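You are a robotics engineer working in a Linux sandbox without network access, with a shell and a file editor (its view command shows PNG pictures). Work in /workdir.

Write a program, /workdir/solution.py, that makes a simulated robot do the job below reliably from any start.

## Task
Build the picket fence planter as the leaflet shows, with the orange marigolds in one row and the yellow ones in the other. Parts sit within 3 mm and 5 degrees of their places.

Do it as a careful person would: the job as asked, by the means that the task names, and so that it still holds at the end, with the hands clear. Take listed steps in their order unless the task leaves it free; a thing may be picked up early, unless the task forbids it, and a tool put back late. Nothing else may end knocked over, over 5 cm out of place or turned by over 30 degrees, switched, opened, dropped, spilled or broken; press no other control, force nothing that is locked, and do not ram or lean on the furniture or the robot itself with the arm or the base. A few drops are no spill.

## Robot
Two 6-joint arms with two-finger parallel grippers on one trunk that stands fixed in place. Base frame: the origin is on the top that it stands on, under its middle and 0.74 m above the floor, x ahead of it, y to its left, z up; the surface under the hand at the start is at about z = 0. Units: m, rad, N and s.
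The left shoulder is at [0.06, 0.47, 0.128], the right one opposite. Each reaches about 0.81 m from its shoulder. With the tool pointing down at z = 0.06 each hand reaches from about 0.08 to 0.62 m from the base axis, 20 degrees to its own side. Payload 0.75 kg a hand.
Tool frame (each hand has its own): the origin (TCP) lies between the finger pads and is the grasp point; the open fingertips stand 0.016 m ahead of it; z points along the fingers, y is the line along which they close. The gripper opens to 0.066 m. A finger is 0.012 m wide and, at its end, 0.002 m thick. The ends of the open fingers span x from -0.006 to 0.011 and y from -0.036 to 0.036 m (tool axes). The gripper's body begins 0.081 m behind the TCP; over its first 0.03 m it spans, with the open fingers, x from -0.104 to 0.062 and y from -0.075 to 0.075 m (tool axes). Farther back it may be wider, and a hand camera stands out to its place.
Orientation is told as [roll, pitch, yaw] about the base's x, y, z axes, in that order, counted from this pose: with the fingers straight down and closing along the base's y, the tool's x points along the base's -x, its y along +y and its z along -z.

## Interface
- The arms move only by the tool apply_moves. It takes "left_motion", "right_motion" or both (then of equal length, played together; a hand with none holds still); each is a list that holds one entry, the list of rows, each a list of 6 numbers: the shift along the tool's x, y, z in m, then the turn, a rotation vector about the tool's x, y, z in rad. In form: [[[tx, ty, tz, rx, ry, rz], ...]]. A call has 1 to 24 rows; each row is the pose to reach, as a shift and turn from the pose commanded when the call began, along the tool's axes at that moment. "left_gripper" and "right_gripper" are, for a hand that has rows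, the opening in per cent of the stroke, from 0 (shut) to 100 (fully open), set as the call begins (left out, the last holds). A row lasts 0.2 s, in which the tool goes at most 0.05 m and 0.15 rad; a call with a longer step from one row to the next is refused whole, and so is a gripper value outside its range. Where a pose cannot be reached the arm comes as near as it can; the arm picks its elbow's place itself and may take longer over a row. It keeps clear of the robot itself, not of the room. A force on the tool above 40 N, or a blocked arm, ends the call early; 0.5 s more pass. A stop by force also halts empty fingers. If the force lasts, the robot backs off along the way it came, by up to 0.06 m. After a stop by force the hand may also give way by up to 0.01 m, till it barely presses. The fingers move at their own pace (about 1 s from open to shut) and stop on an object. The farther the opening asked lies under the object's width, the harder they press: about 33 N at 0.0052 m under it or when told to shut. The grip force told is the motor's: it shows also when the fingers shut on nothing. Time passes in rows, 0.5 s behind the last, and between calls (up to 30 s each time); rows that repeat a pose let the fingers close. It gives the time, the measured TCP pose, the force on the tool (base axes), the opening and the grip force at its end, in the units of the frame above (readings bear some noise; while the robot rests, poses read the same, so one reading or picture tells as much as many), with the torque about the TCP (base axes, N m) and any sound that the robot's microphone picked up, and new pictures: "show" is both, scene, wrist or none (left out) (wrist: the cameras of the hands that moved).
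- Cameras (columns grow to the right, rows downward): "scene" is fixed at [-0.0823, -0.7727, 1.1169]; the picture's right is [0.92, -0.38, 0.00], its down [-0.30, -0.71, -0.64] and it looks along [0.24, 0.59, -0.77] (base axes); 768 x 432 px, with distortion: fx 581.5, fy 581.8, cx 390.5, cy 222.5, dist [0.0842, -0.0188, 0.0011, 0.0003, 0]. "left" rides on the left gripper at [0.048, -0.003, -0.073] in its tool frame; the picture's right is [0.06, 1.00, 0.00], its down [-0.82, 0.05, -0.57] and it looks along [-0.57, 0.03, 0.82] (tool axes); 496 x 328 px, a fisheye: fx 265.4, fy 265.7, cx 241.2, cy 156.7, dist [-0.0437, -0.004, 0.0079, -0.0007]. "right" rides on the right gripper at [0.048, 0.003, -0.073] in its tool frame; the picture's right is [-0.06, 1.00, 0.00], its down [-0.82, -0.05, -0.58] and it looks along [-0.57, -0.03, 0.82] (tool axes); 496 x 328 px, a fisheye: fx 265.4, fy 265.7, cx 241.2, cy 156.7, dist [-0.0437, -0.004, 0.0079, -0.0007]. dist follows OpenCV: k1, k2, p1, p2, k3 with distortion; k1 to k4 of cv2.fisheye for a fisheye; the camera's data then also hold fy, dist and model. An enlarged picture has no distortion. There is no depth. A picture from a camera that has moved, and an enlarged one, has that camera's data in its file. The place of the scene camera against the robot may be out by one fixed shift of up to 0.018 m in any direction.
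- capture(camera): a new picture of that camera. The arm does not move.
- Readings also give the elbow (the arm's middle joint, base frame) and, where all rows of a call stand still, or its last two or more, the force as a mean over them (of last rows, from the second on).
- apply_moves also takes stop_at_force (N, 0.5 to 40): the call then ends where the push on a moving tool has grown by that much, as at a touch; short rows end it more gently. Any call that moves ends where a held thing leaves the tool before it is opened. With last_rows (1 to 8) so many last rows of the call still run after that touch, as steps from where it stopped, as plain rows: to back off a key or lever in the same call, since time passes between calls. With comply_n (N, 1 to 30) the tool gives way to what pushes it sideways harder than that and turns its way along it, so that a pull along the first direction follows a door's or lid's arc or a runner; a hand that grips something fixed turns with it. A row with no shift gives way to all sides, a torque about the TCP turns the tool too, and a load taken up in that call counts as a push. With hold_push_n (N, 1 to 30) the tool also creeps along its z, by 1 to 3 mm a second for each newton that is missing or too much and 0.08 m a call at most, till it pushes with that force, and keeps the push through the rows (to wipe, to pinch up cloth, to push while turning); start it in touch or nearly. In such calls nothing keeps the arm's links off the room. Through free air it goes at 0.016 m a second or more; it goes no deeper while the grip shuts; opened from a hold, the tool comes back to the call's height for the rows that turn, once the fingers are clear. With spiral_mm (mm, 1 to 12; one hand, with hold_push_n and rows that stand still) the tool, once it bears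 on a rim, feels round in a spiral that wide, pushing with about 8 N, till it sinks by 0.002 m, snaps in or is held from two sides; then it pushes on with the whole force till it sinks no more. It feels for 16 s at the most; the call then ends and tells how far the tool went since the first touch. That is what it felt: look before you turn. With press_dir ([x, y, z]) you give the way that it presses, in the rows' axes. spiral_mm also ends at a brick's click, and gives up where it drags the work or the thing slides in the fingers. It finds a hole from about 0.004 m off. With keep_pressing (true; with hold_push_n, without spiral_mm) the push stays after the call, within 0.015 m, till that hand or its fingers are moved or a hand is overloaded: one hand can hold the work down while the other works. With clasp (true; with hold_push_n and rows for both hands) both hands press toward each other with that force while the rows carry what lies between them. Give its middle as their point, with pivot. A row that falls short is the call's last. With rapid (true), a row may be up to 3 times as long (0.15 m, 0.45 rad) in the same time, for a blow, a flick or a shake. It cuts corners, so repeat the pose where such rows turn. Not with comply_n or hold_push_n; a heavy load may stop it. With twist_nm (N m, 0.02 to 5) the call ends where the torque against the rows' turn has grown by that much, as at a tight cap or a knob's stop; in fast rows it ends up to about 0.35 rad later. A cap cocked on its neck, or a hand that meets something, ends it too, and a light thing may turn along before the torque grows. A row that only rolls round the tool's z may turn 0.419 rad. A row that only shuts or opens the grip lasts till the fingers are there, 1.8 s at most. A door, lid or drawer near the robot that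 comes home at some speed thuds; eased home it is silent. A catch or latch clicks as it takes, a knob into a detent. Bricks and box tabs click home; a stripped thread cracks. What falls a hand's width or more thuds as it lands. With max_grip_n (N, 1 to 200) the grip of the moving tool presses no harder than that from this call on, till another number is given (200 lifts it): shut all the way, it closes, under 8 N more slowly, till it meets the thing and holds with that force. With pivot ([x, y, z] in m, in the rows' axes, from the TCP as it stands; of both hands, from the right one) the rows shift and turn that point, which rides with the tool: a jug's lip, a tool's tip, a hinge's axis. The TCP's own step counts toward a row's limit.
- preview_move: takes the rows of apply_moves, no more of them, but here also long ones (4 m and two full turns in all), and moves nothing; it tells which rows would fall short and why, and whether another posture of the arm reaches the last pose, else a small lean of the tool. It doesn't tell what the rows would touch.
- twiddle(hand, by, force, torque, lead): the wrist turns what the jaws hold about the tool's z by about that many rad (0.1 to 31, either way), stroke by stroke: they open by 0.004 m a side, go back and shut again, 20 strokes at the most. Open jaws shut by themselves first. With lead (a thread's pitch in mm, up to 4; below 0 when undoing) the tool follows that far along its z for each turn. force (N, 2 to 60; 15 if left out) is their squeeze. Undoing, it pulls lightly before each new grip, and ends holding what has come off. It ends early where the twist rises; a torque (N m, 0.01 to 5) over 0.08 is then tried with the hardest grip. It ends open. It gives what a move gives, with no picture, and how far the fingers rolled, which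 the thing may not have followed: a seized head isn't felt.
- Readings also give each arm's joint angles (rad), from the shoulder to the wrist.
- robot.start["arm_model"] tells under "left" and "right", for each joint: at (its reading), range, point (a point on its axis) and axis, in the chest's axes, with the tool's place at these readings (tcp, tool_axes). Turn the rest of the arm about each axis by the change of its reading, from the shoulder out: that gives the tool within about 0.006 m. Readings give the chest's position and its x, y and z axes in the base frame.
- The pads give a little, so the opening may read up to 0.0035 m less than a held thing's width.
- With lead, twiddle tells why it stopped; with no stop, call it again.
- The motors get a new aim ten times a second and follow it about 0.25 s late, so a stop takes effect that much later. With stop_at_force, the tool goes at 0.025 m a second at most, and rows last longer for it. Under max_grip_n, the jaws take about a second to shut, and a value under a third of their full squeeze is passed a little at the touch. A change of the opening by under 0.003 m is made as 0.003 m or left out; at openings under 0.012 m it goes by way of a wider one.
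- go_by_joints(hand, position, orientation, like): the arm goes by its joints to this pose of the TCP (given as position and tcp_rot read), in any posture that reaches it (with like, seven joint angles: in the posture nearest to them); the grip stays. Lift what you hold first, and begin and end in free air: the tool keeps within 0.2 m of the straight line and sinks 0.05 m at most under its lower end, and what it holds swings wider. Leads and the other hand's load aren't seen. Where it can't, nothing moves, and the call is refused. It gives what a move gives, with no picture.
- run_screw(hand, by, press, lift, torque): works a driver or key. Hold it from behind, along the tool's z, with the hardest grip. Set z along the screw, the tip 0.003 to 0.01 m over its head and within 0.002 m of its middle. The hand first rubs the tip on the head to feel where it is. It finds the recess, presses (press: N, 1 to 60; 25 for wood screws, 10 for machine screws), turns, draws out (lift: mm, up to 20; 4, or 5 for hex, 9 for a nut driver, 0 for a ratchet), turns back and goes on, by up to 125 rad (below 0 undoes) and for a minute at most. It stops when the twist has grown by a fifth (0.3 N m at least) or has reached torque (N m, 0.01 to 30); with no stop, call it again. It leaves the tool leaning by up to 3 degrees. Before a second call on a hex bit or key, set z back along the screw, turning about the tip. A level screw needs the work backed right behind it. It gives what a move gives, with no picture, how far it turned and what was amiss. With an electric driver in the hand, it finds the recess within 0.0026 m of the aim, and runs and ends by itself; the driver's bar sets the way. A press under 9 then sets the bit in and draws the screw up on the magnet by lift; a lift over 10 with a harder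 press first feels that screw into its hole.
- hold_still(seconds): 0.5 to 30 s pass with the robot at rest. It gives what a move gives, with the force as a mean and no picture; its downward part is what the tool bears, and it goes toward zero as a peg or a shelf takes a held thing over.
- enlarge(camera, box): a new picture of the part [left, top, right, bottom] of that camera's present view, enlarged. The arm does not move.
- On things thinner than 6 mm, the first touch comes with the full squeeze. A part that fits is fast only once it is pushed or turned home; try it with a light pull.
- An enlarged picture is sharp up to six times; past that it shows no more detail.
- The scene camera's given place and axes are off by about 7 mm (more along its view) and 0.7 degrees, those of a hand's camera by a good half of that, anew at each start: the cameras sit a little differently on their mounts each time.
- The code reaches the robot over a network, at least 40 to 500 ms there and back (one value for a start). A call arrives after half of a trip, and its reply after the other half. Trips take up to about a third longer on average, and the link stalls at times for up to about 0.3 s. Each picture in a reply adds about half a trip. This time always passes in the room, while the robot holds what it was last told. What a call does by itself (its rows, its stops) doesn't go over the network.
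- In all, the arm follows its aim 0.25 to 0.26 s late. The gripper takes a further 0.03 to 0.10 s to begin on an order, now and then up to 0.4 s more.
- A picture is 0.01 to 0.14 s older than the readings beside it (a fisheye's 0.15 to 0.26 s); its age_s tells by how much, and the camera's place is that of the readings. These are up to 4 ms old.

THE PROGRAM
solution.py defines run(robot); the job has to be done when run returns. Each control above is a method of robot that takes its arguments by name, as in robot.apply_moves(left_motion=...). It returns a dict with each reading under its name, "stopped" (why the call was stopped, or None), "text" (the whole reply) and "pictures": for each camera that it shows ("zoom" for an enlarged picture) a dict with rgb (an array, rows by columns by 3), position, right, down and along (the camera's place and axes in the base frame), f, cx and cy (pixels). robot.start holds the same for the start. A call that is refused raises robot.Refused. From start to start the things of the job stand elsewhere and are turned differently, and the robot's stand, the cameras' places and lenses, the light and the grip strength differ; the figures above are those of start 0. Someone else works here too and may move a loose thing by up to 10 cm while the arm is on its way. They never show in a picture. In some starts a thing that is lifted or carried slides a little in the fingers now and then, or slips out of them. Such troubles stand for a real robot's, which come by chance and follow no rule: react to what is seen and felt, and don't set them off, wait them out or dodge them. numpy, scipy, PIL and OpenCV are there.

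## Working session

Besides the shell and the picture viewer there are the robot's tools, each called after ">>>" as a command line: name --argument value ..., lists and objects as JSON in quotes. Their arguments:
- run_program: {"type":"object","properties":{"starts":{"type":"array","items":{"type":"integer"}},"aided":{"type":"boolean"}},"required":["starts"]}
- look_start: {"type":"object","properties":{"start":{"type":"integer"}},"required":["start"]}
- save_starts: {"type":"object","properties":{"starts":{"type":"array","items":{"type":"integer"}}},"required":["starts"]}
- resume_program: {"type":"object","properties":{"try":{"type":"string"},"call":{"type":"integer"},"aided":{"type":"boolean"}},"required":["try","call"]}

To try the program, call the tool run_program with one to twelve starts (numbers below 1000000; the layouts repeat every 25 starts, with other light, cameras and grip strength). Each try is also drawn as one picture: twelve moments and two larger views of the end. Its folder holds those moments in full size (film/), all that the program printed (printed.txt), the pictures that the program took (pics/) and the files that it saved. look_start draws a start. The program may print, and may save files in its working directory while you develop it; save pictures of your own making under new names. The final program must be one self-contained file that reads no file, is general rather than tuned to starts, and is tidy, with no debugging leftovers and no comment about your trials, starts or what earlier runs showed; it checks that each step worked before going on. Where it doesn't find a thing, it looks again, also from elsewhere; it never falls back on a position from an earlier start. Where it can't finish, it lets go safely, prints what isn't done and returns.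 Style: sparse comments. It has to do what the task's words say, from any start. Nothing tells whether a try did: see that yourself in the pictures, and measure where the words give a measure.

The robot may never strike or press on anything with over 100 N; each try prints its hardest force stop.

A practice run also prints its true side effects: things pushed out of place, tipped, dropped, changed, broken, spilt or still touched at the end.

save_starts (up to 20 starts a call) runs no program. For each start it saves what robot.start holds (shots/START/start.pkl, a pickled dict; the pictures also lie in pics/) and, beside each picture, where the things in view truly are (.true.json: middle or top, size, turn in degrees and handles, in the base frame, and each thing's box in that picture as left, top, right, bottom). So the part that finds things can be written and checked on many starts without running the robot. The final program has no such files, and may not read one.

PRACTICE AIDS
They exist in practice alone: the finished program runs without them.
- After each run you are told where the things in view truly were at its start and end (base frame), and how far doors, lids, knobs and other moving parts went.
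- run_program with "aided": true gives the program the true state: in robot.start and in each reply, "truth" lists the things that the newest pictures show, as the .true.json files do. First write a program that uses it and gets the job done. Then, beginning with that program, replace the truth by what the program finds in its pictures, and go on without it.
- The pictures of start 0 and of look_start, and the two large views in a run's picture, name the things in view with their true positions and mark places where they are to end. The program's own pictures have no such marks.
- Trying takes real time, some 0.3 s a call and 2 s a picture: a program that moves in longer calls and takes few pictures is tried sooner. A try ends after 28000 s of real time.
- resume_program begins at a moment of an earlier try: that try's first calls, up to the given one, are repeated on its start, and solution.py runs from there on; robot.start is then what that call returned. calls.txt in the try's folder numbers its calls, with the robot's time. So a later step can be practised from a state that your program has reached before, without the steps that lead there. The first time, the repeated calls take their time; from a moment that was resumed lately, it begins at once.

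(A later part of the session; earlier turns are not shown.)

```bash
cd /workdir; sed -n 448,632p solution.py; cat dev/hooks.py
```

```text
HALF_TURNS = [flat(0, 0, 0), flat(0, 0, PI)]


class Stalk(Shape):
    """A flower, turned about z, with the tip of its stem at the origin."""
    STEM = 2.45
    CALYX = [(-39, STEM), (-33.5, 5.8), (-25.5, 7.2)]
    HEAD = [(-25.5, 7.2), (-23.7, 13.8), (-19, 17), (-14, 18.2), (-9, 17), (-5, 14), (-1.8, 9.3), (0, 3)]
    BALL = vec(18.2, 18.2, 13.5) * MM

    def __init__(self, colour, length, flatten=1.0):
        stem = np.array([(0, 0.7), (4, self.STEM), (length + self.CALYX[0][0], self.STEM)])
        parts = [stem, np.add(self.CALYX, (length, 0)), np.add(self.HEAD, (length, 0))]
        super().__init__([turned(part) for part in parts])
        self.colour, self.neck, self.heart = colour, stem[-1, 0] * MM, (length - 13.5) * MM
        rings = []
        for part, step, rough in zip(parts, (2.5, 1.5), (0, 0.2)):
            for a, b in zip(part, part[1:]):
                slope = np.arctan2(*(b - a)[::-1])
                rings += [(*p * MM, slope, rough * MM, side) for side in (1, -1)
                          for p in np.linspace(a, b, 3 + int(norm(b - a) / step))[1:-1]]
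        self.rings, self.scale = np.array(rings), vec(1, flatten, 1)
        self.features = np.vstack([np.outer(np.linspace(0, 1, 30) ** 1.4 * self.neck, EZ), self.skin(30 * MM)])
        if flatten == 1:
            self.gripped = Stalk(colour, length, 0.75)

    def outline(self, eye):
        eye = eye / self.scale
        z, r, slope, rough, side = self.rings.T[..., None]
        cosine = (r + np.tan(slope) * (eye[2] - z)) / (np.hypot(*eye[:2]) + 1e-9)
        a = np.arctan2(eye[1], eye[0]) + side * np.arccos(np.clip(cosine, -1, 1))
        out = np.hstack([np.cos(a), np.sin(a), 0 * a])
        far = (eye - self.heart * EZ) / self.BALL
        rim = circle(48) @ frame(far, vec(0.31, 0.57, 0.76)).T
        points = np.vstack([out * r + z * EZ, self.heart * EZ + unit(rim + far / (far @ far)) * self.BALL])
        along = np.vstack([side * (out * np.sin(slope) + np.cos(slope) * EZ), unit(cross(far, rim) * self.BALL)])
        seen = np.append(np.abs(cosine) < 1, [True] * len(rim)) & ~self.hides(eye, points, -0.3 * MM)
        return points[seen] * self.scale, unit(along[seen] * self.scale), np.append(rough, [0.7 * MM] * len(rim))[seen]

    def likeness(self, view, line, inward, rough):
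        """How well the colours on both sides of an edge suit the flower."""
        petals = view.mask(self.colour)
        head = sample(petals, line + 2 * inward) * (1 - 0.85 * sample(petals, line - 4 * inward))
        return np.where(rough > 0.5 * MM, head, 0.4 + 0.6 * sample(view.mask("green"), line + 2 * inward))


class Fingertips(Shape):
    """The edges of the fingertips that the hand's own camera sees against the table."""
    LINES = [((-5, 0, 16), (5, 0, 16)), ((-5, 0, 16), (-19.5, 4.1, -24)), ((5, 2, 16), (10.9, 15.4, -14))]

    def __init__(self, gap):
        ends = np.vstack(mirrored([np.array(self.LINES) * MM + (gap / 2 - 0.1 * MM) * EY], x=(1,)))
        self.points = np.vstack([np.linspace(a, b, 16)[1:-1] for a, b in ends])
        self.along = np.repeat(unit(ends[:, 1] - ends[:, 0]), 14, axis=0)

    def outline(self, eye):
        return self.points, self.along, np.zeros(len(self.points))


def finger_solids(gap_mm):
    middle = ((-24, 15.5), (5, 25), -35)
    finger = [stack((5, (0, 2), 16), middle), stack(middle, ((-31, 25), (6, 28), -48), ((-24, 19), (6, 28), -78))]
    return mirrored([solid + gap_mm / 2 * EY for solid in finger], x=(1,))


PALM = [slab((-25, 20), 76, (-106, -77)), slab((18, 60), 13, (-103, -72)), slab((-43, 27), 31, (-225, -95)),
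        slab((-120, -40), 25, (-150, -100))]
FOREARM = Shape([slab(33, 38, (-35, 320))])
UPPER_ARM = Shape([slab(55, 50, (0, 330))])
ARM_FOOT = Shape([slab((-130, 105), 105, (0, 25)), slab((-130, 65), 65, (0, 165))])
POLE = Shape([turned([(0, 52), (55, 52)]), stack((32, 32, 55), ((-260, 0), 45, 620))])


@cache
def fingers_shape(gap_mm):
    return Shape(finger_solids(gap_mm))


@cache
def hand_shape(gap_mm):
    return Shape(finger_solids(gap_mm) + PALM)


@cache
def hand_skin(gap_mm):
    """Points on the hand, with the extra berth that each is given."""
    solids = finger_solids(gap_mm)
    skins = [Shape(part).skin(step * MM) for part, step in ((solids[:2], 3.5), (solids[2:], 8), (PALM, 13))]
    return np.vstack(skins), np.repeat(vec(0, 2, 5) * MM, [len(skin) for skin in skins])


def top_grips(spots, gaps):
    """Grips across an upright part, with the fingertips at (x, z) and the hand leaning along it."""
    return [Grip(pose(vec(x, 0, z) * MM, rot(EY * lean * DEG) @ DOWN) @ roll @ pose(-FINGERTIP * EZ),
                 *vec(*gaps) * MM, abs(x) / 60 + (lean / 60) ** 2)
            for x, z in spots for lean in range(-60, 61, 15) for roll in HALF_TURNS]


def side_grips(x, z, gaps):
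    """Grips across the height of a part that lies on its side."""
    return [Grip(pose(vec(end, -3, z) * MM, rot(EZ * lean * DEG) @ rot(EX * PI / 2)) @ roll @ pose(-FINGERTIP * EZ),
                 *vec(*gaps) * MM, 1.5 + (lean / 30) ** 2) for end in (x, -x) for lean in (-15, 0, 15) for roll in HALF_TURNS]


def box_rests(hull):
    return [pose(), pose(hull.high[1] * EZ, rot(EX * PI / 2))]


def flower_kind(colour, length):
    shape = Stalk(colour, length)

    def grip(at, lean, roll, gaps, cost):
        depth = min(2.5 * MM + 0.05 * at, 6 * MM)
        T = pose(at * EZ, rot(EY * (90 + lean) * DEG)) @ roll @ pose((depth - FINGERTIP) * EZ)
        return Grip(T, *vec(*gaps) * MM, cost + (lean / 50) ** 2, GENTLE)

    grips = [grip(shape.neck - below * MM, lean, roll, (4.5, 20, 18), below / 60)
             for below in (7, 13, 20, 30, 44, 58, 72, 86) if shape.neck > (below + 12) * MM
             for lean in (-35, -20, -7, 7, 20, 35) for roll in HALF_TURNS]
    head = Shape([shape.solids[-1] / MM])
    grips = [g for g in grips if head.distance(place(g.pose, hand_skin(4)[0])).min() > 1.5 * MM]
    grips += [grip(shape.heart, lean, roll, (30, 44, 50), 1.0) for lean in (-35, -15, 7, 30, 55) for roll in HALF_TURNS]
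    tilt = np.arcsin(16 * MM / shape.heart)
    rest = pose(2 * MM * EZ, rot(EY * (PI / 2 - tilt)))
    return Kind(colour + " marigold", shape, shape, (), grips, [flat(0, 0, k * PI / 12) for k in range(24)],
                [shifted(rest, -shape.neck * EX)])


def panel_kind(name, pickets, half):
    xs = (np.arange(pickets) - (pickets - 1) / 2) * PICKET_PITCH / MM
    span = xs[-1] + 7
    picket = np.vstack([slab(7, 3.45, (0, 60)), [(0, 3.45, 70), (0, -3.45, 70)]])
    shape = Shape([picket + x * EX for x in xs] + mirrored([slab((half - 8, half), 2, (0, 52))], y=(1,))
                  + [slab(half - 8, 2, z) for z in ((10, 18), (35, 43))])
    hull = Shape([stack((span, 3.5, (0, 60)), (span - 7, 3.5, 70)), slab(half, 2, (0, 52))])
    patches = [("white", [slab(span, 4, z)]) for z in (35, 55)]
    grips = top_grips([(x, z) for x in xs for z in (44, 52)], (6.9, 15, 20)) + side_grips(half - 2, 26, (52, 64, 66))
    return Kind(name + " panel", shape, hull, patches, grips, HALF_TURNS, box_rests(hull))


def holder_kind(name, half):
    ridges = mirrored([slab(half, y, (8, 20)) for y in ((12, 23.4), (32.5, 44))], x=(1,))
    shape = Shape([slab(half, 44, (0, 8))] + ridges)
    return Kind(name + " panel holder", shape, shape, [("wood", [slab(half, 44, 16)])])


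def base_kind():
    def column(x, y, inset_x, inset_y):
        return stack((x, y, (12, 67)), (np.add(x, inset_x), np.add(y, inset_y), 70)) + (87, 42, 0)

    low, high, none = (1.4, 0), (0, -1.4), (0, 0)
    post = [column((-3.2, 8), (-3.2, 8), low, low), column((-8, -3.2), (2.55, 8), none, low),
            column((2.55, 8), (-8, -3.2), low, none), column((-8, -2.55), (-8, -2.55), high, high)]
    ribs = (mirrored([stack((60, (28.6, 31.6), (12, 13)), (60, (30, 31.6), 15))], x=(1,))
            + mirrored([stack(((75.6, 78.6), 20, (12, 13)), ((77, 78.6), 20, 15))], y=(1,)))
    plate = [slab(99.6, 54.6, (0, 12))]
    return Kind("base", Shape(plate + mirrored(post) + ribs), Shape(plate + POST_BOXES),
                [("wood", [slab(100, 55, 12)]), ("white", mirrored([slab((79, 95), (34, 50), 62)]))])


def box_kind(name, colour, x, y, z, holes=(), grips=()):
    shape = Shape([slab(x, y, (0, z))], holes)
    return Kind(name, shape, shape, [(colour, [slab(x, y, z)])], grips, HALF_TURNS, box_rests(shape))


POST_BOXES = mirrored([slab((79, 95), (34, 50), (12, 70))])
POSTS = Shape(POST_BOXES)
BASE = base_kind()
BLOCK = box_kind("stem block", "green", 75, 28, 36, HOLES,
                 top_grips([(x, 15) for x in range(-45, 46, 15)], (56, 64, 66)) + side_grips(35, 18, (36, 50, 56)))
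STAND = box_kind("flower stand", "wood", 100, 25, 40)
CARTON = box_kind("carton", "wood", 100, 70, 110)
LONG, SHORT = panel_kind("long", 8, 83.5), panel_kind("short", 3, 38.5)
LONG_HOLDER, SHORT_HOLDER = holder_kind("long", 78.5), holder_kind("short", 33.5)
ORANGE, YELLOW = flower_kind("orange", 140), flower_kind("yellow", 110)
FENCE = Shape([slab(91, 46, (12, 82))])
BLOOMS = Shape([slab(81, 36, (95, 152))])
EASEL = Shape([stack((210, 97, 0), (210, (37, 39), 265))])
LEAFLET = Kind("leaflet", EASEL, EASEL, [("white", [slab(210, (-97, 0), 0)]), ("table", [slab(210, (-120, -100), 0)])]
               + [("table", [slab(x, (-97, -20), 0)]) for x in ((215, 240), (-240, -215))])


# ---------------------------------------------------------------- arms

class Trouble(Exception):


# ================================================================ development hooks
import pickle, time, traceback, sys
np.set_printoptions(precision=2, suppress=True, linewidth=200)
_LOG = open('dbg.txt', 'w'); _S = dict(t=0, n=0, pic=0, b=None)
def dbg(*a):
    print('%4.0f c%d' % (_S['t'], _S['n']), *a, file=_LOG, flush=True)
class Rec:
    def __init__(s, robot):
        s.r = robot; s.start = robot.start; s.Refused = robot.Refused; s.f = open('log.pkl', 'wb'); s.put('start', {}, robot.start)
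    def put(s, n, k, r):
        r = dict(r); r.pop('text', None); r['pictures'] = {c: {a: b for a, b in p.items() if a != 'rgb'} for c, p in r.get('pictures', {}).items()}
        pickle.dump((n, k, r), s.f); s.f.flush()
    def __getattr__(s, n):
        def f(**k):
            r = getattr(s.r, n)(**k); _S['n'] += 1; _S['t'] = r.get('t', _S['t'])
            snd = [l for l in r.get('text', '').splitlines() if any(w in l.lower() for w in ('sound', 'heard', 'leant', 'out of reach', 'touch', 'slip', 'slid'))]
            if snd or r.get('stopped'): dbg('!!', r.get('stopped'), snd)
            s.put(n, k, r); return r
        return f
def _draw(s, items):
    im = np.ascontiguousarray(s.view.smooth[..., ::-1].astype(np.uint8))
    for k, (sh, T) in enumerate(items):
        for p in edge_frames(s, sh, T)[0]:
            cv2.circle(im, tuple(int(round(c)) for c in p * 16), 8, [(0, 0, 255), (0, 255, 255)][k % 2], -1, cv2.LINE_AA, 4)
    return im
_NAMES = {k.shape: k.name for k in globals().values() if isinstance(k, Kind)}
_fit = fit_edges
def fit_edges(sights, shape, guess, spread, reach=6 * MM, *kw):
    f = _fit(sights, shape, guess, spread, reach, *kw); who = sys._getframe(1).f_code.co_name; tag = ''
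    _S.setdefault('fits', []).append(f)
    if who == 'landmark' and not reach:
        if f.share < .5: tag = _save(sights, shape, f.pose)
        dbg('  mark', _NAMES.get(shape, '?'), 'sh %.2f n %d' % (f.share, f.count), (untwist(inv(_S['g']) @ f.pose) * 1000).round(1), tag)
    if who == 'find_fingers': dbg('  fingers %.2f' % f.share)
    _S['g'] = guess
    return f
def _save(sights, shape, T):
    _S['pic'] += 1; tag = 'fit%03d.jpg' % _S['pic']; ims = [_draw(s, [(shape, T)]) for s in sights]
    cv2.imwrite(tag, np.hstack([np.pad(i, ((0, 496 - min(496, i.shape[0])), (0, 0), (0, 0)))[:496] for i in ims])); return tag
_RF = open('refits.pkl', 'wb'); _vi = View.__init__
def _v(s, *a): _vi(s, *a); s.id = _S['n']
View.__init__ = _v
_refit = Observer.refit
def refit(s, part, sights, *a, **k):
    pickle.dump(dict(n=_S['n'], who=sys._getframe(1).f_code.co_name, kind=part.kind.name, pose=part.pose, a=a, k=k, S=[(x.view.id, x.view.cast, x.camera, [(b.planes, T, g) for b, T, g in x.blockers]) for x in sights]), _RF); _RF.flush()
    _S['fits'] = []; r = _refit(s, part, sights, *a, **k); F = _S['fits']; b = next(f for f in F if f.pose is _S['g'])
    dbg('  ' + sys._getframe(1).f_code.co_name, part.kind.name, 'OK' if r is not None else 'BAD', 'sh %.2f n %d last %.2f/%d tries %d' % (b.share, b.count, F[-1].share, F[-1].count, len(F) - 1), (untwist(inv(part.pose) @ b.pose) * 1000).round(1), _save(sights, part.kind.shape.gripped if part.parent in s.scene.arms else part.kind.shape, b.pose))
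    return r
Observer.refit = refit
def _spy(cls, name, before=None, after=None):
    old = getattr(cls, name)
    def new(*a, **k):
        if before: dbg(name, before(*a, **k))
        t = time.process_time(); r = old(*a, **k)
        if after: dbg(name, '->', after(r, *a), 'cpu %.1f' % (time.process_time() - t))
        return r
    new.__name__ = name; setattr(cls, name, new)
def _g(g): return 'tip%s z%s x%s w%.0f' % ((place(g.pose, FINGERTIP * EZ) * 1000).round(), g.pose[:3, 2].round(2), g.pose[:3, 0].round(1), g.width * 1000)
_spy(Planner, 'pick', after=lambda r, *a: r and '%s %s cost %.2f %s at %s' % (r.arm.name, r.part.kind.name, r.cost, _g(r.grip), (r.part.pose[:3, 3] * 1000).round()))
_spy(Builder, 'insert', before=lambda s, a, p: '%s cost %.2f stop %.0f at %s' % (a.name, p.cost, p.stop * 1000, (p.local[:3, 3] * 1000).round()))
_spy(Builder, 'hand_over', before=lambda s, a, m: '%s cost %.2f %s' % (a.name, m.cost, _g(m.grip)))
_spy(Observer, 'check', after=lambda r, s, w, p, *a: 'SEATED ' + (p[0][0].kind.name if len(p) == 1 else 'ALL'))
_spy(Builder, 'set_down', after=lambda r, *a: '')
_spy(Observer, 'search', before=lambda s: [t.kind.name for t in s.scene.things if not t.known])
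_spy(Arm, 'jaws', after=lambda r, a, *x: '%s gap %.1f' % (a.name, a.gap * 1000))
def _f(r, s, t, *x): return '%s sh %s %s' % (t.kind.name, np.sort([f.share for f in _S.pop('fits', [])[-12:]])[::-1][:3], ((t.pose[:3, 3] * 1000).round(), t.pose[:3, 2]) if t.known else None)
def _c0(f):
    def g(*a): _S['fits'] = []; return f(*a)
    return g
for _n in ('find', 'find_fallen'): setattr(Survey, _n, _c0(getattr(Survey, _n))); _spy(Survey, _n, after=_f)
Survey.find_flowers = _c0(Survey.find_flowers); _spy(Survey, 'find_flowers', after=lambda r, *a: np.array([f.share for f in _S['fits']]))
_steer = Arm.steer
def steer(a, T, *x, **k):
    _steer(a, T, *x, **k); P = place(a.load.local, [(0, 0, 0)]) if a.load else [FINGERTIP * EZ]
    dbg('     steer', sys._getframe(1).f_code.co_name, 'z %.1f' % (place(T, P)[0, 2] * 1000), (a.miss(T, P)[0] * 1000).round(1), (a.trim * 1000).round(), (a.windup[1:3] * 1000).round(), (a.friction[:, 1:3].T.ravel() * 1000).round())
Arm.steer = steer
_tr = Trouble.__init__
def _ti(s, *a):
    dbg('TROUBLE', *a, [f.name for f in traceback.extract_stack()[-6:-1] if f.name not in ('new', 'steer')]); _tr(s, *a)
    if _S['b']: dump(_S['b'].scene, 'tr%d.pkl' % _S['n'])
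Trouble.__init__ = _ti
def dump(sc, name):
    pickle.dump(dict(arms=[(a.errors, a.eye) for a in sc.arms], things=[t.pose if t.known else None for t in sc.things], q=[(a.q, a.gap, a.load and sc.things.index(a.load), a.grip and tuple(a.grip)) for a in sc.arms]), open(name, 'wb'))
_cal = Builder.calibrate
def _c(s):
    _S['b'] = s; _cal(s); dump(s.scene, 'state.pkl')
    dbg('trust', np.sort(s.scene.adjust())[:12], len(s.scene.marks))
    for a in s.scene.arms: dbg(a.name, (a.errors * 1000).round(1))
    if MODE == 'survey': raise KeyboardInterrupt
Builder.calibrate = _c
_run = run
def run(robot):
    try: _run(Rec(robot))
    except KeyboardInterrupt: pass
    except Exception: dbg(traceback.format_exc()); print(traceback.format_exc()[-600:])
    if _S['b']: dump(_S['b'].scene, 'end.pkl')
    dbg('cpu', time.process_time())
```

```bash
cd /workdir; cmp solution.py old/solution_039.py && echo same; for f in feas sq nf nf2 nz _resume; do echo "#### $f"; head -c 2500 dev/$f.py; done; ls -t shots | head -3; f=$(ls shots/*/pics/*true.json | head -1); head -c 1200 $f
```

```text
same
#### feas
from st import *
def _g(g): return '%.0f/%.0f/%+.0f'%(place(g.pose,FINGERTIP*EZ)[2]*1000,-np.degrees(np.arcsin(g.pose[2,2])),g.pose[2,0])
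def sim(d):
    sc=restore(d);b=Builder.__new__(Builder);Observer.__init__=lambda s,r:setattr(s,'scene',sc);b.__init__(None)
    for a in sc.arms: a.q=a.solve(pose((.3,a.side*.47,.28),DOWN))
    o=[];t0=time.time()
    for f in list(b.in_the_way()):
        p=Planner(sc,f.kind).pick([f]);o.append('clear:%s'%(p and '%.1f'%p.cost))
        if p:
            f.put(f.pose,p.arm)
            for k,seat in enumerate(clear_seats(sc,p.arm,f.kind)):
                pl=Planner(sc,f.kind,[seat]).placing(p.arm,p.grip)
                if pl.cost<1.5: f.put(seat.parent.pose@pl.local);o[-1]+='@%d z%.1f'%(k,(f.pose@p.grip.pose)[2,2]);break
    while b.due():
        kind,seats=b.due();parts=b.loose(kind);P=Planner(sc,kind,seats,skip=parts);p=P.pick(parts)
        if not p: o.append('NONE %s %s picks %s'%(kind.name,[(q.pose[:3,3]*1000).round() for q in parts],[len(list(P.picks(q,a))) for q in parts for a in sc.arms]));break
        arm,held=p.arm,p.grip;s=kind.name[:2]+':'+arm.name[0]+'%.1f'%p.cost+('['+_g(held)+']' if p.cost>1.5 else '')
        for k in range(4):
            best=P.placing(arm,held)
            for more in range(2):
                if best.cost>(more+1)*(HAND_OVER+1): best=min(best,P.hand_over(arm,held,more),key=lambda w:w.cost)
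            if isinstance(best,Placing): break
            arm,held=sc.other(arm),best.grip;s+='>H['+_g(held)+']'
        if 'mari' in kind.name: s+='d%.0f'%(36-best.stop*1000)+('HEAD' if held.width>.02 else '')
        p.part.put(best.seat.parent.pose@best.local,best.seat.parent);o.append(s)
    return ' '.join(o)+' (%.0fs)'%(time.time()-t0)
if __name__=='__main__':
    for d in sorted(glob.glob('/workdir/runs/%s_start*'%sys.argv[1]),key=lambda d:int(d.split('start')[1])):
        s=d.split('start')[1]
        if len(sys.argv)<3 or s in sys.argv[2:]: print(s,sim(d),flush=True)
#### sq
from rf import *
T=[]
for s in (46,50,53,55,56,60,73,74):
    d='/workdir/runs/021_start%d'%s;PF=picfiles(d);o=[];mn=[]
    for r in [r for r in refits(d) if r['who']=='measure_load' and 'mari' in r['kind'] and len(r['S'])==2][-3:]:
        S=sights(d,r,PF);res=[];k=KINDS[r['kind']].shape
        for fl in (1,.9,.85,.8,.75,.7):
            sh=Stalk(k.colour,round(k.heart/MM+13.5),fl)
            f=fit_edges(S,sh,r['pose'],r['a'][0],6*MM,r['a'][1]);res.append(f.share)
            if fl==.8:
                one=[fit_edges([x],sh,f.pose,(.4*MM,.004),0).share for x in S];mn.append(min(one));T.append((min(one),draw(S[np.argmin(one)],[(sh,f.pose)],r=6)))
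        o.append(res)
    print(s,np.round(np.mean(o,axis=0),2),np.round(mn,2))
T.sort(key=lambda t:t[0]);mont([t[1] for t in T[:4]]+[cv2.imread("/workdir/runs/021_start54/fit005.jpg")[:,k*496:k*496+496] for k in (0,1)],3,"/workdir/pics/m.png",.9)
#### nf
from st import *
for d in sorted(glob.glob('/workdir/runs/02[12]_start*')):
    sc=restore(d,'end.pkl');P=Planting(sc);o=[];t0=time.time()
    for f in sc.flowers:
        seat=next((s for s in P.seats if f.known and sits(f,s)),None)
        if not seat or f.kind is not ORANGE: continue
        N=list(nudges(sc,f,seat));r=[]
        for ax in (0,1):
            n=min((n for n in N if abs(n.way@sc.block.pose[:3,ax])>.8),key=lambda n:n.cost,default=None)
            r.append('%.1f'%n.cost if n else '-')
        o.append('%s %s'%((head_offset(f,seat)*1000).round(),'/'.join(r)))
    print(d[-2:],' '.join(o),'%.0fs'%(time.time()-t0))
#### nf2
from st import *
R=[]
for d in sorted(glob.glob('/workdir/runs/025_start*')):
    sc=restore(d,'end.pkl');P=Planting(sc);o=[]
    N=nearest(sc.base.pose@pose(PLATE*EZ),HALF_TURNS,sc.block.pose)
    for f in sc.flowers[:3]:
        seat=next((s for s in P.seats if f.known and sits(f,s)),None)
        h=head_offset(f,seat)*1000;k=np.abs(h).argmax();s=np.sign(h[k])
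        rel=inv(N@seat.local)@f.pose
        r=[s*h[k],s*place(rel,f.kind.shape.heart*EZ)[k]*1000,s*rel[k,2]*108];R.append(r);o.append(np.round(r,1))
    print(d[-2:],*o,(untwist(inv(N)@sc.block.pose)*1000).round(1))
R=np.array(R);print(R.mean(0),R.std(0),(R[:,1]+R[:,2]).std()/2)
#### nz
import re,glob,sys,numpy as np
def P(s): return {int(h):np.array(v.split(),float) for h,v in re.findall(r'(\d)\[([^\]]*)\]',s)}
R=[];same=[];nat=[]
for d in sorted(glob.glob('/workdir/runs/%s_start*'%sys.argv[1])):
    last=None;n=None
    for l in open(d+'/dbg.txt'):
        if ' LEAN' in l:
            c=P(l.split('true')[0])
            if last is None: nat+=list(c.values())
            if n:
                h,w,t=n;k=int(abs(w[1])>abs(w[0]));s=-np.sign(w[k]);o=np.sign(last[h][1-k])
                R.append((last[h][k]*s,c[h][k]*s,last[h][1-k]*o,c[h][1-k]*o));print(d[-3:],h,'xy'[k],np.array(R[-1]),t)
                same+=[c[j]-last[j] for j in c if j!=h]
            last=c
        if ' NUDGE' in l: n=int(l.split()[3]),np.array(re.search(r'\[(.*?)\]',l)[1].split(),float),' '.join(l.split()[4:])
R=np.array(R);print(len(R),R.mean(0),R.std(0),'repeat',np.std(same,0)/2**.5,np.median(np.abs(same),0)*1.48/2**.5)
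print(np.sort(np.abs(nat),1).tolist())
#### _resume
_START,_CASTS,_ST=[{'stopped': None, 't': 0.0, 'left_position': [0.3179, 0.1578, 0.2634], 'left_tcp_rot': [0.011, 0.009, 0.0], 'left_wrist_force': [0.0, -0.4, 1.1], 'left_moment': [0.01, 0.05, -0.02], 'left_finger_gap': 0.0659, 'left_finger_force': 0.1, 'left_joint angles': [0.881, 0.18, 0.0, 1.222, 0.0, 1.754, 0.88], 'left_elbow': [0.131, 0.383, 0.413], 'right_position': [0.3339, -0.1181, 0.2168], 'right_tcp_rot': [-0.009, 0.009, 0.004], 'right_wrist_force': [-0.3, -0.8, 0.4], 'right_moment': [-0.03, 0.01, 0.03], 'right_finger_gap': 0.0659, 'right_finger_force': 0.0, 'right_joint angles': [0.909, 0.312, 0.0, 1.187, 0.002, 1.655, 0.904], 'right_elbow': [0.1521, -0.352, 0.395], 'chest position': [0.0001, -0.0002, 0.1281], 'chest axes': [[1.0, 0.0004, 0.0], [-0.0004, 1.0, 0.0], [0.0, 0.0, 1.0]], 'pictures': {'scene': {'position': [-0.0268, -0.8342, 1.1141], 'right': [0.8883, -0.4593, 0.0], 'down': [-0.3492, -0.6753, -0.6497], 'along': [0.2984, 0.5771, -0.7602], 'f': 581.5, 'cx': 390.5, 'cy': 222.5, 'fy': 581.8, 'dist': [0.0842, -0.0188, 0.0011, 0.0003, 0.0], 'model': 'radial', 'age_s': 0.02}, 'right': {'position': [0.2866, -0.1151, 0.2903], 'right': [0.0552, 0.9984, -0.0113], 'down': [0.8213, -0.039, 0.5692], 'along': [0.5678, -0.0407, -0.8222], 'f': 265.4, 'cx': 241.2, 'cy': 156.7, 'fy': 265.7, 'dist': [-0.0437, -0.004, 0.0079, -0.0007], 'model': 'fisheye', 'age_s': 0.213}, 'left': {'position': [0.2706, 0.1536, 0.3366], 'right': [-0.0598, 0.9982, 0.0094], 'down': [0.8213, 0.0438, 0.5688], 'along': [0.5674, 0.0418, -0.8224], 'f': 265.4, 'cx': 241.2, 'cy': 156.7, 'fy': 265.7, 'dist': [-0.0437, -0.004, 0.0079, -0.0007], 'model': 'fisheye', 'age_s': 0.203}}, 'arm_model': {'left': {'at': [0.88087, 0.17977, 0.0, 1.22121, 0.00052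, 1.75458, 0.8793], 'range': [[-3.05433, 3.05433], [-1.81514, 1.22173], [0.0, 0.0], [0.03491, 3.10669], [-3.05433, 3.05433], [-1.8326, 2.19911], [-3.05433, 3.05433]], 'point': [[0.06, 0.47, -0.048], [0.06, 0.47, 0.0], [0.06, 0.47, 0.0], [0.1314, 0.3834, 0.2845], [0.2569, 0.2314, 0.3183], [0.3196, 0.1553, 0.3352], [0.3187, 0.1565, 0.2305]], 'axis': [[0.0, 0.0, -1.0], [0.7713, 0.6365, 0.0], [0.0, 0.0, 0.0], [0.7713, 0.6365, 0.0], [-0.6273, 0.7602, -0.1688], [0.7714, 0.6364, -0.0005], [0.0094, -0.0106, 0.9999]], 'slides': [False, False, False, False, False, False, False], 'tcp': [0.3178, 0.1575, 0.1355], 'tool_axes': [[-1.0, 0.0009, 0.0086], [0.001, 0.9999, 0.0106], [-0.0086, 0.0106, -0.9999]]}, 'right': {'at': [0.90932, 0.31294, 0.0, 1.18647100
101
103
{"time_s": 0.0, "things": [{"name": "planter base", "centre": [0.284, -0.042, 0.035], "size": [0.2, 0.11, 0.07], "yaw": -86.0, "tilt": 0, "foot_top_z": [0.0, 0.07], "box": [-26, -44, 173, 108]}, {"name": "stem block", "centre": [0.423, -0.112, 0.018], "size": [0.15, 0.056, 0.036], "yaw": -125.0, "tilt": 0, "foot_top_z": [0.0, 0.036], "box": [13, 81, 86, 146]}, {"name": "long fence panel", "centre": [0.17, 0.284, 0.043], "size": [0.167, 0.007, 0.07], "yaw": -78.0, "tilt": 0, "foot_top_z": [0.008, 0.078], "box": [279, -115, 471, -9]}, {"name": "long fence panel", "centre": [0.225, 0.295, 0.043], "size": [0.167, 0.007, 0.07], "yaw": -78.0, "tilt": 0, "foot_top_z": [0.008, 0.078], "box": [291, -62, 464, 25]}, {"name": "short fence panel", "centre": [0.302, -0.362, 0.043], "size": [0.077, 0.007, 0.07], "yaw": -99.0, "tilt": 0, "foot_top_z": [0.008, 0.078], "box": [-40, 76, -28, 88]}, {"name": "short fence panel", "centre": [0.357, -0.371, 0.043], "size": [0.077, 0.007, 0.07], "yaw": -99.0, "tilt": 0, "foot_top_z": [0.008, 0.078],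 "box": [-44, 101, -23, 123]}, {"name": "plastic marigold", "centre": [0.435, 0.203, 0.012], "size": [0.036, 0.036, 0.11], "yaw": -24.0, "tilt": 82, "foot_top_z
```

```bash
cd /workdir; cat runs/039_start177/pics/879_zoom.json; echo; ls runs/039_start177/pics | wc -l; tail -3 runs/039_start166/calls.txt; grep -c enlarge runs/039_start177/calls.txt; python - <<'E'
import cv2,glob,numpy as np
ims=[]
for s in (177,166):
    fs=sorted(glob.glob(f'/workdir/runs/039_start{s}/pics/*_zoom.png'),key=lambda f:int(f.split('/')[-1].split('_')[0]))[-4:]
    row=[cv2.imread(f) for f in fs]; print(fs,[r.shape for r in row])
    row=[cv2.resize(r,(420,int(420*r.shape[0]/r.shape[1]))) for r in row]
    ims.append(np.hstack([np.pad(r,((0,max(0,480-r.shape[0])),(0,0),(0,0)))[:480] for r in row]))
cv2.imwrite('/tmp/end39.png',np.vstack(ims))
E
```

```text
{"position": [0.2672, 0.062, 0.2301], "right": [0.8535, 0.2491, 0.4578], "down": [-0.101, -0.7826, 0.6143], "along": [0.5113, -0.5706, -0.6427], "f": 417.5, "cx": 268.3, "cy": 329.8, "age_s": 0.21}
314
884 1590.3 s apply_moves
885 1590.6 s enlarge
886 1594.7 s apply_moves
134
['/workdir/runs/039_start177/pics/873_zoom.png', '/workdir/runs/039_start177/pics/875_zoom.png', '/workdir/runs/039_start177/pics/877_zoom.png', '/workdir/runs/039_start177/pics/879_zoom.png'] [(496, 496, 3), (496, 496, 3), (496, 496, 3), (496, 496, 3)]
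['/workdir/runs/039_start166/pics/938_zoom.png', '/workdir/runs/039_start166/pics/940_zoom.png', '/workdir/runs/039_start166/pics/942_zoom.png', '/workdir/runs/039_start166/pics/945_zoom.png'] [(496, 496, 3), (496, 496, 3), (496, 496, 3), (496, 496, 3)]
```

View /tmp/end39.png

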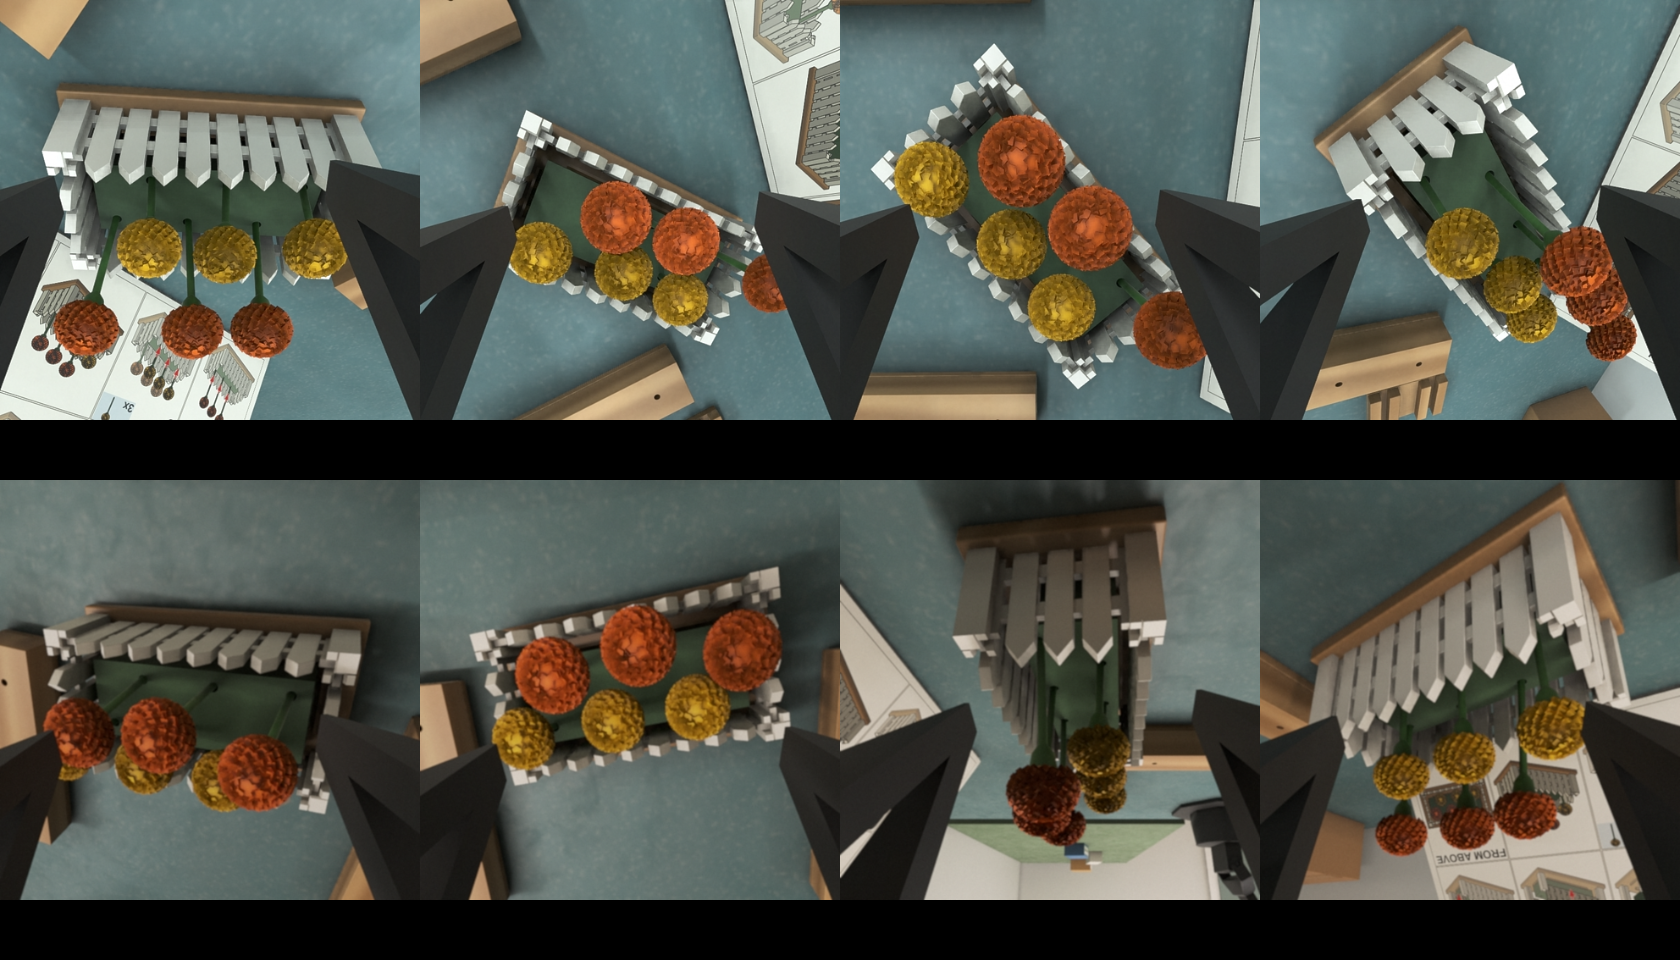

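```bash
cd /workdir; sed -n 274,446p solution.py; sed -n 795,916p solution.py; cat dev/st.py dev/rf.py | cut -c1-260
```

```text
class View:
    """One picture with its lens; points are given in the camera's frame."""

    def __init__(self, picture, cast=(0, 0)):
        rgb = picture["rgb"]
        self.size = vec(rgb.shape[1], rgb.shape[0])
        self.f = picture["f"]
        self.scale = vec(self.f, picture.get("fy", self.f))
        self.centre = vec(picture["cx"], picture["cy"]) - PIXEL_ORIGIN
        self.fisheye = picture.get("model") == "fisheye"
        self.dist = picture["dist"] if self.fisheye else np.zeros(4)
        axes = np.column_stack([picture["right"], picture["down"], picture["along"]])
        self.told = pose(picture["position"], rot(rotvec(axes)))
        self.smooth = cv2.GaussianBlur(rgb.astype(np.float32), (0, 0), 0.8)
        self.cast, self.masks = cast, {}

    def bend(self, a):
        k, s = self.dist, a * a
        return 1 + s * (k[0] + s * (k[1] + s * (k[2] + s * k[3])))

    def project(self, P):
        off = norm(P[..., :2], axis=-1, keepdims=True) + 1e-12
        depth = np.maximum(P[..., 2:], 1e-4)
        a = np.arctan2(off, depth) if self.fisheye else off / depth
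        return P[..., :2] / off * a * self.bend(a) * self.scale + self.centre

    def rays(self, pixels):
        u = (np.asarray(pixels, float) - self.centre) / self.scale
        a = off = norm(u, axis=-1, keepdims=True) + 1e-12
        for _ in range(5):
            a = off / self.bend(a)
        if not self.fisheye:
            a = np.arctan(a)
        return np.concatenate([u / off * np.sin(a), np.cos(a)], axis=-1)

    def inside(self, pixels, margin=3):
        return np.all((pixels >= margin) & (pixels <= self.size - 1 - margin), axis=-1)

    @cached_property
    def chroma(self):
        """Red and blue against green, and the brightness, all counted from the table's."""
        red, green, blue = cv2.split(np.log(self.smooth + 3))
        red, blue, light = red - green - self.cast[0], blue - green - self.cast[1], self.smooth.max(axis=2)
        table = (np.abs(red) < 0.06) & (np.abs(blue) < 0.06)
        return red, blue, light / (np.median(light[table]) if table.mean() > 0.03 else 100)

    def mask(self, colour):
        if colour not in self.masks:
            self.masks[colour] = COLOURS[colour](*self.chroma).astype(np.float32)
        return self.masks[colour]

    def table_colour(self):
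        """The table is less red than the grey fingers, which fill the foot of the picture."""
        hue, level = np.dstack(self.chroma[:2]), self.smooth[..., 1]
        foot = np.arange(len(level))[:, None] > 0.6 * len(level)
        grey = np.median(hue[foot & (level > 8) & (level < np.percentile(level[foot[:, 0]], 40))], axis=0)
        return np.median(hue[~foot & (np.abs(hue - grey - (-0.22, 0.04)).max(axis=2) < 0.12)], axis=0)

    def blobs(self, colour, thinnest):
        mask = cv2.morphologyEx(self.mask(colour).astype(np.uint8), cv2.MORPH_OPEN, np.ones((thinnest, thinnest)))
        return [c[:, 0] for c in cv2.findContours(mask, cv2.RETR_EXTERNAL, cv2.CHAIN_APPROX_NONE)[0]]


def sample(image, pixels):
    """Values at an (n, m, 2) array of pixel places."""
    return cv2.remap(image, pixels.astype(np.float32), None, cv2.INTER_LINEAR, borderMode=cv2.BORDER_REPLICATE)


def in_sight(sight, points):
    """Which points lie in the picture with no blocker, given as (shape, pose, margin), in front."""
    seen = sight.view.inside(sight.view.project(place(inv(sight.camera), points)), 4)
    for shape, at, grow in sight.blockers:
        if seen.any():
            back = inv(at)
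            seen[seen] = ~shape.hides(place(back, sight.camera[:3, 3]), place(back, points[seen]), grow)
    return seen


def edge_frames(sight, shape, T):
    """For each edge point in sight: its pixel, its normal and how it moves with the pose."""
    view, local = sight.view, inv(sight.camera) @ T
    points, along, rough = shape.outline(inv(local)[:3, 3])
    P, D = place(local, points), along @ local[:3, :3].T
    keep = in_sight(sight, place(T, points)) & (norm(cross(unit(P), D), axis=1) > 0.25)
    points, P, D = points[keep], P[keep], D[keep]
    across = unit(cross(P, D))
    pixels = view.project(P)
    normal = unit(view.project(P + 1e-5 * D) - pixels)[:, ::-1] * (1, -1)
    gain = np.sum((view.project(P + 1e-5 * across) - pixels) * normal, axis=1) / 1e-5
    across = across @ local[:3, :3]
    return pixels, normal, rough[keep], gain[:, None] * np.hstack([across, cross(points, across)])


def edge_peaks(shape, view, pixels, normal, rough, reach):
    """Offsets and strengths of the contrast peaks across each edge point."""
    steps = np.arange(-reach - 2, reach + 3)
    line = pixels[:, None] + steps[None, :, None] * normal[:, None]
    side = (normal[:, ::-1] * (1, -1))[:, None]
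    profile = sum(sample(view.smooth, line + k * side) for k in (-1.5, 0, 1.5)) / 3
    level = profile[:, 2:-2].mean(axis=2) + 40
    slope = norm(profile[:, 2:] - profile[:, :-2], axis=2)
    a, b, c = slope[:, :-2], slope[:, 1:-1], slope[:, 2:]
    slant = norm(sample(view.smooth, line + side) - sample(view.smooth, line - side), axis=2)[:, 2:-2]
    offset = steps[2:-2] + np.clip(0.5 * (a - c) / np.minimum(a - 2 * b + c, -1e-6), -0.5, 0.5)
    strength = np.clip(((b - slant) / level - 0.02) / 0.08, 0, 1) * ((b >= a) & (b > c))
    return offset, strength * shape.likeness(view, line[:, 2:-2], normal[:, None], rough[:, None])


def measure_edges(sights, shape, T, reach):
    frames = [(s.view, *edge_frames(s, shape, T)) for s in sights]
    frames = [f for f in frames if len(f[1])]
    if sum(len(f[1]) for f in frames) < 12:
        return None
    rough, J = np.concatenate([f[3] for f in frames]), np.vstack([f[4] for f in frames])
    gain = norm(J[:, :3], axis=1)
    peaks = [edge_peaks(shape, *f[:4], int(np.clip(np.percentile(gain, 90) * reach, 4, 90))) for f in frames]
    return J, gain, rough, np.vstack([p[0] for p in peaks]), np.vstack([p[1] for p in peaks])


def search_edges(sights, shape, T, spread, reach):
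    """A coarse match among random poses around T."""
    measured = measure_edges(sights, shape, T, reach)
    if measured is None:
        return T
    J, gain, _, _, strength = (m[::1 + len(measured[0]) // 400] for m in measured)
    middle, rows = strength.shape[1] // 2 + 1, np.arange(len(J))[:, None]
    tries = rng.normal(size=(3000, 6)) @ spread.T * rng.uniform(0.2, 1.3, (3000, 1))
    for width in np.geomspace(max(reach / 7, 0.5 * MM), 0.5 * MM, 6):
        size = max(1.0, width * np.median(gain))
        tent = -np.abs(np.arange(-int(2 * size), int(2 * size) + 1))[None] / (2 * size + 1)
        near = np.pad(ndimage.grey_dilation(strength, structure=tent), ((0, 0), (1, 1)))
        score = near[rows, np.clip(np.rint(J @ tries.T).astype(int) + middle, 0, 2 * middle)].sum(axis=0)
        best = tries[np.argsort(-score)[:40]]
        metric = J.T @ J / (len(J) * size ** 2) + 9 * np.linalg.inv(spread @ spread.T)
        steps = rng.normal(size=(1200, 6)) @ np.linalg.cholesky(np.linalg.inv(metric)).T
        tries = np.vstack([best, np.repeat(best, 30, axis=0) + 0.6 * steps])
    return T @ twist(best[0])


def fit_edges(sights, shape, guess, spread, reach=6 * MM, pivot=pose()):
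    """Refines a pose; returns it, its information and the share of its edges that were found."""
    spread = adjoint(pivot) * np.repeat(spread, 6 // len(spread))
    stiff = np.linalg.inv(spread @ spread.T)
    T = search_edges(sights, shape, guess, spread, reach) if reach else guess
    for coarse in (1.2 * MM, 0.7 * MM):
        measured = measure_edges(sights, shape, T, 3 * MM)
        if measured is None:
            return Fit(guess, np.zeros((6, 6)), 0.0, 0)
        J, gain, rough, offset, strength = measured
        drift, x, rows = untwist(inv(guess) @ T), np.zeros(6), np.arange(len(J))
        for fine in np.geomspace(coarse, coarse / 2, 5):
            width = np.maximum((fine + rough) * gain, 0.6 + 0.4 * fine / MM)
            vote = strength * np.exp(-0.5 * ((offset - (J @ x)[:, None]) / width[:, None]) ** 2)
            best = vote.argmax(axis=1)
            found = vote[rows, best]
            weight = found / np.maximum(width, 1.0) ** 2
            info = J.T @ (J * weight[:, None])
            x = np.linalg.solve(info + stiff, J.T @ (weight * offset[rows, best]) - stiff @ drift)
        T = T @ twist(x)
    return Fit(T, info, found.mean(), len(found))


# ---------------------------------------------------------------- the kit and the hands

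HOLE_RADIUS = 3 * MM
PLATE, POST, BLOCK_TOP, FINGERTIP = 12 * MM, 70 * MM, 36 * MM, 16 * MM
PICKET_PITCH = 18.7 * MM
STROKE = 66 * MM
GENTLE, FEATHER = 15, 3
HOLES = [side * vec(x, 17.5, 0) * MM + BLOCK_TOP * EZ for side in (1, -1) for x in (62.5, 12.5, -37.5)]
Grip = namedtuple("Grip", "pose width loose opening cost force", defaults=(200,))
        return 0.7 * grip.width - 2.2 * MM < self.gap < 1.2 * grip.width + 2 * MM

    def picture(self, points=None):
        """The whole view, or the part of it that holds the points."""
        if points is not None:
            pixels = self.lens.project(place(inv(self.pose @ self.eye), points))
            half = np.clip(np.ptp(pixels, axis=0).max() / 2 + 14, 45, self.lens.size[1] / 2)
            middle = np.clip((pixels.min(axis=0) + pixels.max(axis=0)) / 2, half, self.lens.size - half)
            box = [int(v) for v in (*(middle - half), *(middle + half))]
            return View(self.call("enlarge", camera=self.name, box=box)["pictures"]["zoom"], self.cast)
        return View(self.call("capture", camera=self.name)["pictures"][self.name], self.cast)


# ---------------------------------------------------------------- what is where

Look = namedtuple("Look", "arm q view gap other_q other_bodies")
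Mark = namedtuple("Mark", "arm q spot seen weight")
ON_TABLE = vec(5 * MM, 5 * MM, 0.5 * MM, 0.003, 0.003, 0.05)
CELL = 4 * MM
GRID = np.stack(np.meshgrid(np.arange(-0.1, 0.9, CELL), np.arange(-0.8, 0.64, CELL), [0], indexing="ij"), -1)[:, :, 0]


class Spot:
    """A place where a thing rests."""

    def __init__(self, T):
        self.pose = T


class Thing:
    """A thing at a spot, in a hand or on another thing."""

    def __init__(self, kind, parent=None, local=None):
        self.kind, self.parent, self.local = kind, parent, local
        self.last, self.tried = None, []

    @property
    def known(self):
        return self.parent is not None and getattr(self.parent, "known", True)

    @property
    def pose(self):
        return self.parent.pose @ self.local

    def put(self, T, parent=None):
        self.parent = parent or Spot(T)
        self.local = inv(self.parent.pose) @ T

    def forget(self):
        if self.known:
            self.last = self.pose
        self.parent = None

    def reluctance(self, arm, grip):
        """An extra cost for the arms and grips that were tried on it before."""
        return sum(0.3 + 0.5 * (old is grip) for who, old in self.tried if who is arm)

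    def points(self, step=12 * MM):
        return place(self.pose, self.kind.hull.skin(step))

    def features(self):
        return place(self.pose, self.kind.hull.features)


def level(T):
    return flat(T[0, 3], T[1, 3], yaw_of(T))


def stalk_pose(shape, heart, axis):
    return pose(heart - shape.heart * axis, frame(axis, vec(1e-4, 0, -1)))


class Scene:
    """The things on the table and the calibration of both arms, from the hands' pictures."""

    def __init__(self, robot):
        self.robot = robot
        self.arms = [Arm(self.call, robot.start, name) for name in ("left", "right")]
        self.base, self.block, self.leaflet, self.carton = map(Thing, (BASE, BLOCK, LEAFLET, CARTON))
        self.stands = [Thing(STAND), Thing(STAND)]
        self.holders = [Thing(LONG_HOLDER), Thing(SHORT_HOLDER)]
        self.panels = [Thing(kind, holder, pose(vec(0, y, 8) * MM))
                       for kind, holder in zip((LONG, SHORT), self.holders) for y in (28, -28)]
        self.flowers = [Thing(kind) for kind in (ORANGE, YELLOW) for _ in range(3)]
        self.things = [self.block, self.leaflet, self.base, *self.holders, *self.stands, self.carton,
                       *self.panels, *self.flowers]
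        self.parts = [self.block, *self.panels, *self.flowers]
        self.marks = []

    def call(self, control, **arguments):
        try:
            reply = getattr(self.robot, control)(**arguments)
        except self.robot.Refused as refusal:
            raise Trouble(f"{control} was refused: {refusal}") from refusal
        if "left_position" in reply:
            for arm in self.arms:
                arm.read(reply)
        return reply

    def other(self, arm):
        return self.arms[arm is self.arms[0]]

    def look(self, arm, points=None):
        view, other = arm.picture(points), self.other(arm)
        return Look(arm, arm.chain.inverse(view.told @ inv(arm.told_mount)), view, arm.gap, other.q, other.bodies())

    def blockers(self, skip):
        return [(t.kind.hull, t.pose, 0.8 * MM) for t in self.things if t.known and t not in skip]

    def white_things(self):
        return [(POSTS if t is self.base else t.kind.hull, t.pose, 3 * MM) for t in (self.base, self.leaflet, *self.panels) if t.known]

    def sight(self, look, skip, camera=None):
        camera = look.arm.tool(look.q) @ look.arm.eye if camera is None else camera
        robot = [(fingers_shape(round(look.gap / MM)), camera @ inv(look.arm.eye)), *look.other_bodies]
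        return Sight(look.view, camera, [(*body, 1.5 * MM) for body in robot] + self.blockers(skip))

    def mark(self, look, thing, fit):
        """Takes a thing at rest as a landmark."""
        seen = inv(look.arm.tool(look.q) @ look.arm.eye) @ fit.pose
        A = adjoint(inv(seen))
        jitter = A @ np.diag(np.repeat([0.2 * MM, 0.0006], 3) ** 2) @ A.T + np.diag(np.repeat([0.1 * MM, 0.001], 3) ** 2)
from lib import *
from lay import truth
from sv1 import Fake
def restore(d,name='state.pkl',R=None):
    sc=Scene(R or Fake(d));S=pickle.load(open(d+'/'+name,'rb'))
    for a,(e,eye) in zip(sc.arms,S['arms']): a.eye=eye;a.calibrate(e)
    for t,T in zip(sc.things,S['things']):
        if T is not None: t.put(T,t.parent if isinstance(t.parent,Thing) and t.parent.known else None)
        else: t.parent=None
    for a,(q,gap,load,grip) in zip(sc.arms,S.get('q',[])):
        a.q,a.gap=q,gap
        if load is not None: a.load=sc.things[load];a.grip=Grip(*grip);a.load.put(a.load.pose,a)
    return sc
def check(sc,T):
    o=[];P=[];Q=[]
    for t in sc.things:
        key={'base':'planter base','long panel':'long fence panel','short panel':'short fence panel','carton':'stock carton'}.get(t.kind.name,t.kind.name)
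        c=(t.kind.hull.low+t.kind.hull.high)/2
        C=[u for u in T if u['name']==key or ('mari' in key and 'mari' in u['name'] and abs(u['size'][2]-2*c[2])<.01)]
        if not t.known: print(key,'NONE',end='; ');continue
        if C: p=place(t.pose,c);P.append(p);Q.append(min((u['centre'] for u in C),key=lambda u:norm(p-u)));o.append(key[:2])
    P,Q=np.array(P),np.array(Q)
    f=least_squares(lambda x:(place(flat(*x),P)-Q).ravel(),np.zeros(3),loss='soft_l1',f_scale=.001)
    return ' '.join('%s%.0f'%(k,e*1000) for k,e in zip(o,norm(f.fun.reshape(-1,3),axis=1)))
if __name__=='__main__':
    for d in sorted(glob.glob('/workdir/runs/%s_start*'%sys.argv[1])):
        s=int(d.split('start')[1]);print(s,end=' ')
        if os.path.exists(d+'/state.pkl'): print(check(restore(d),truth(s%25)))
        else: print('no state')
from lib import *
class PS(Shape):
    def __init__(s,p): s.planes=p
def refits(d):
    out=[];f=open(d+'/refits.pkl','rb')
    while True:
        try: out.append(pickle.load(f))
        except EOFError: return out
KINDS={k.name:k for k in list(globals().values()) if isinstance(k,Kind)}
def sights(d,r,PF=None):
    PF=PF or picfiles(d)
    return [Sight(View(loadpic(PF[i]),cast),cam,[(PS(p),T,g) for p,T,g in B]) for i,cast,cam,B in r['S']]
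```

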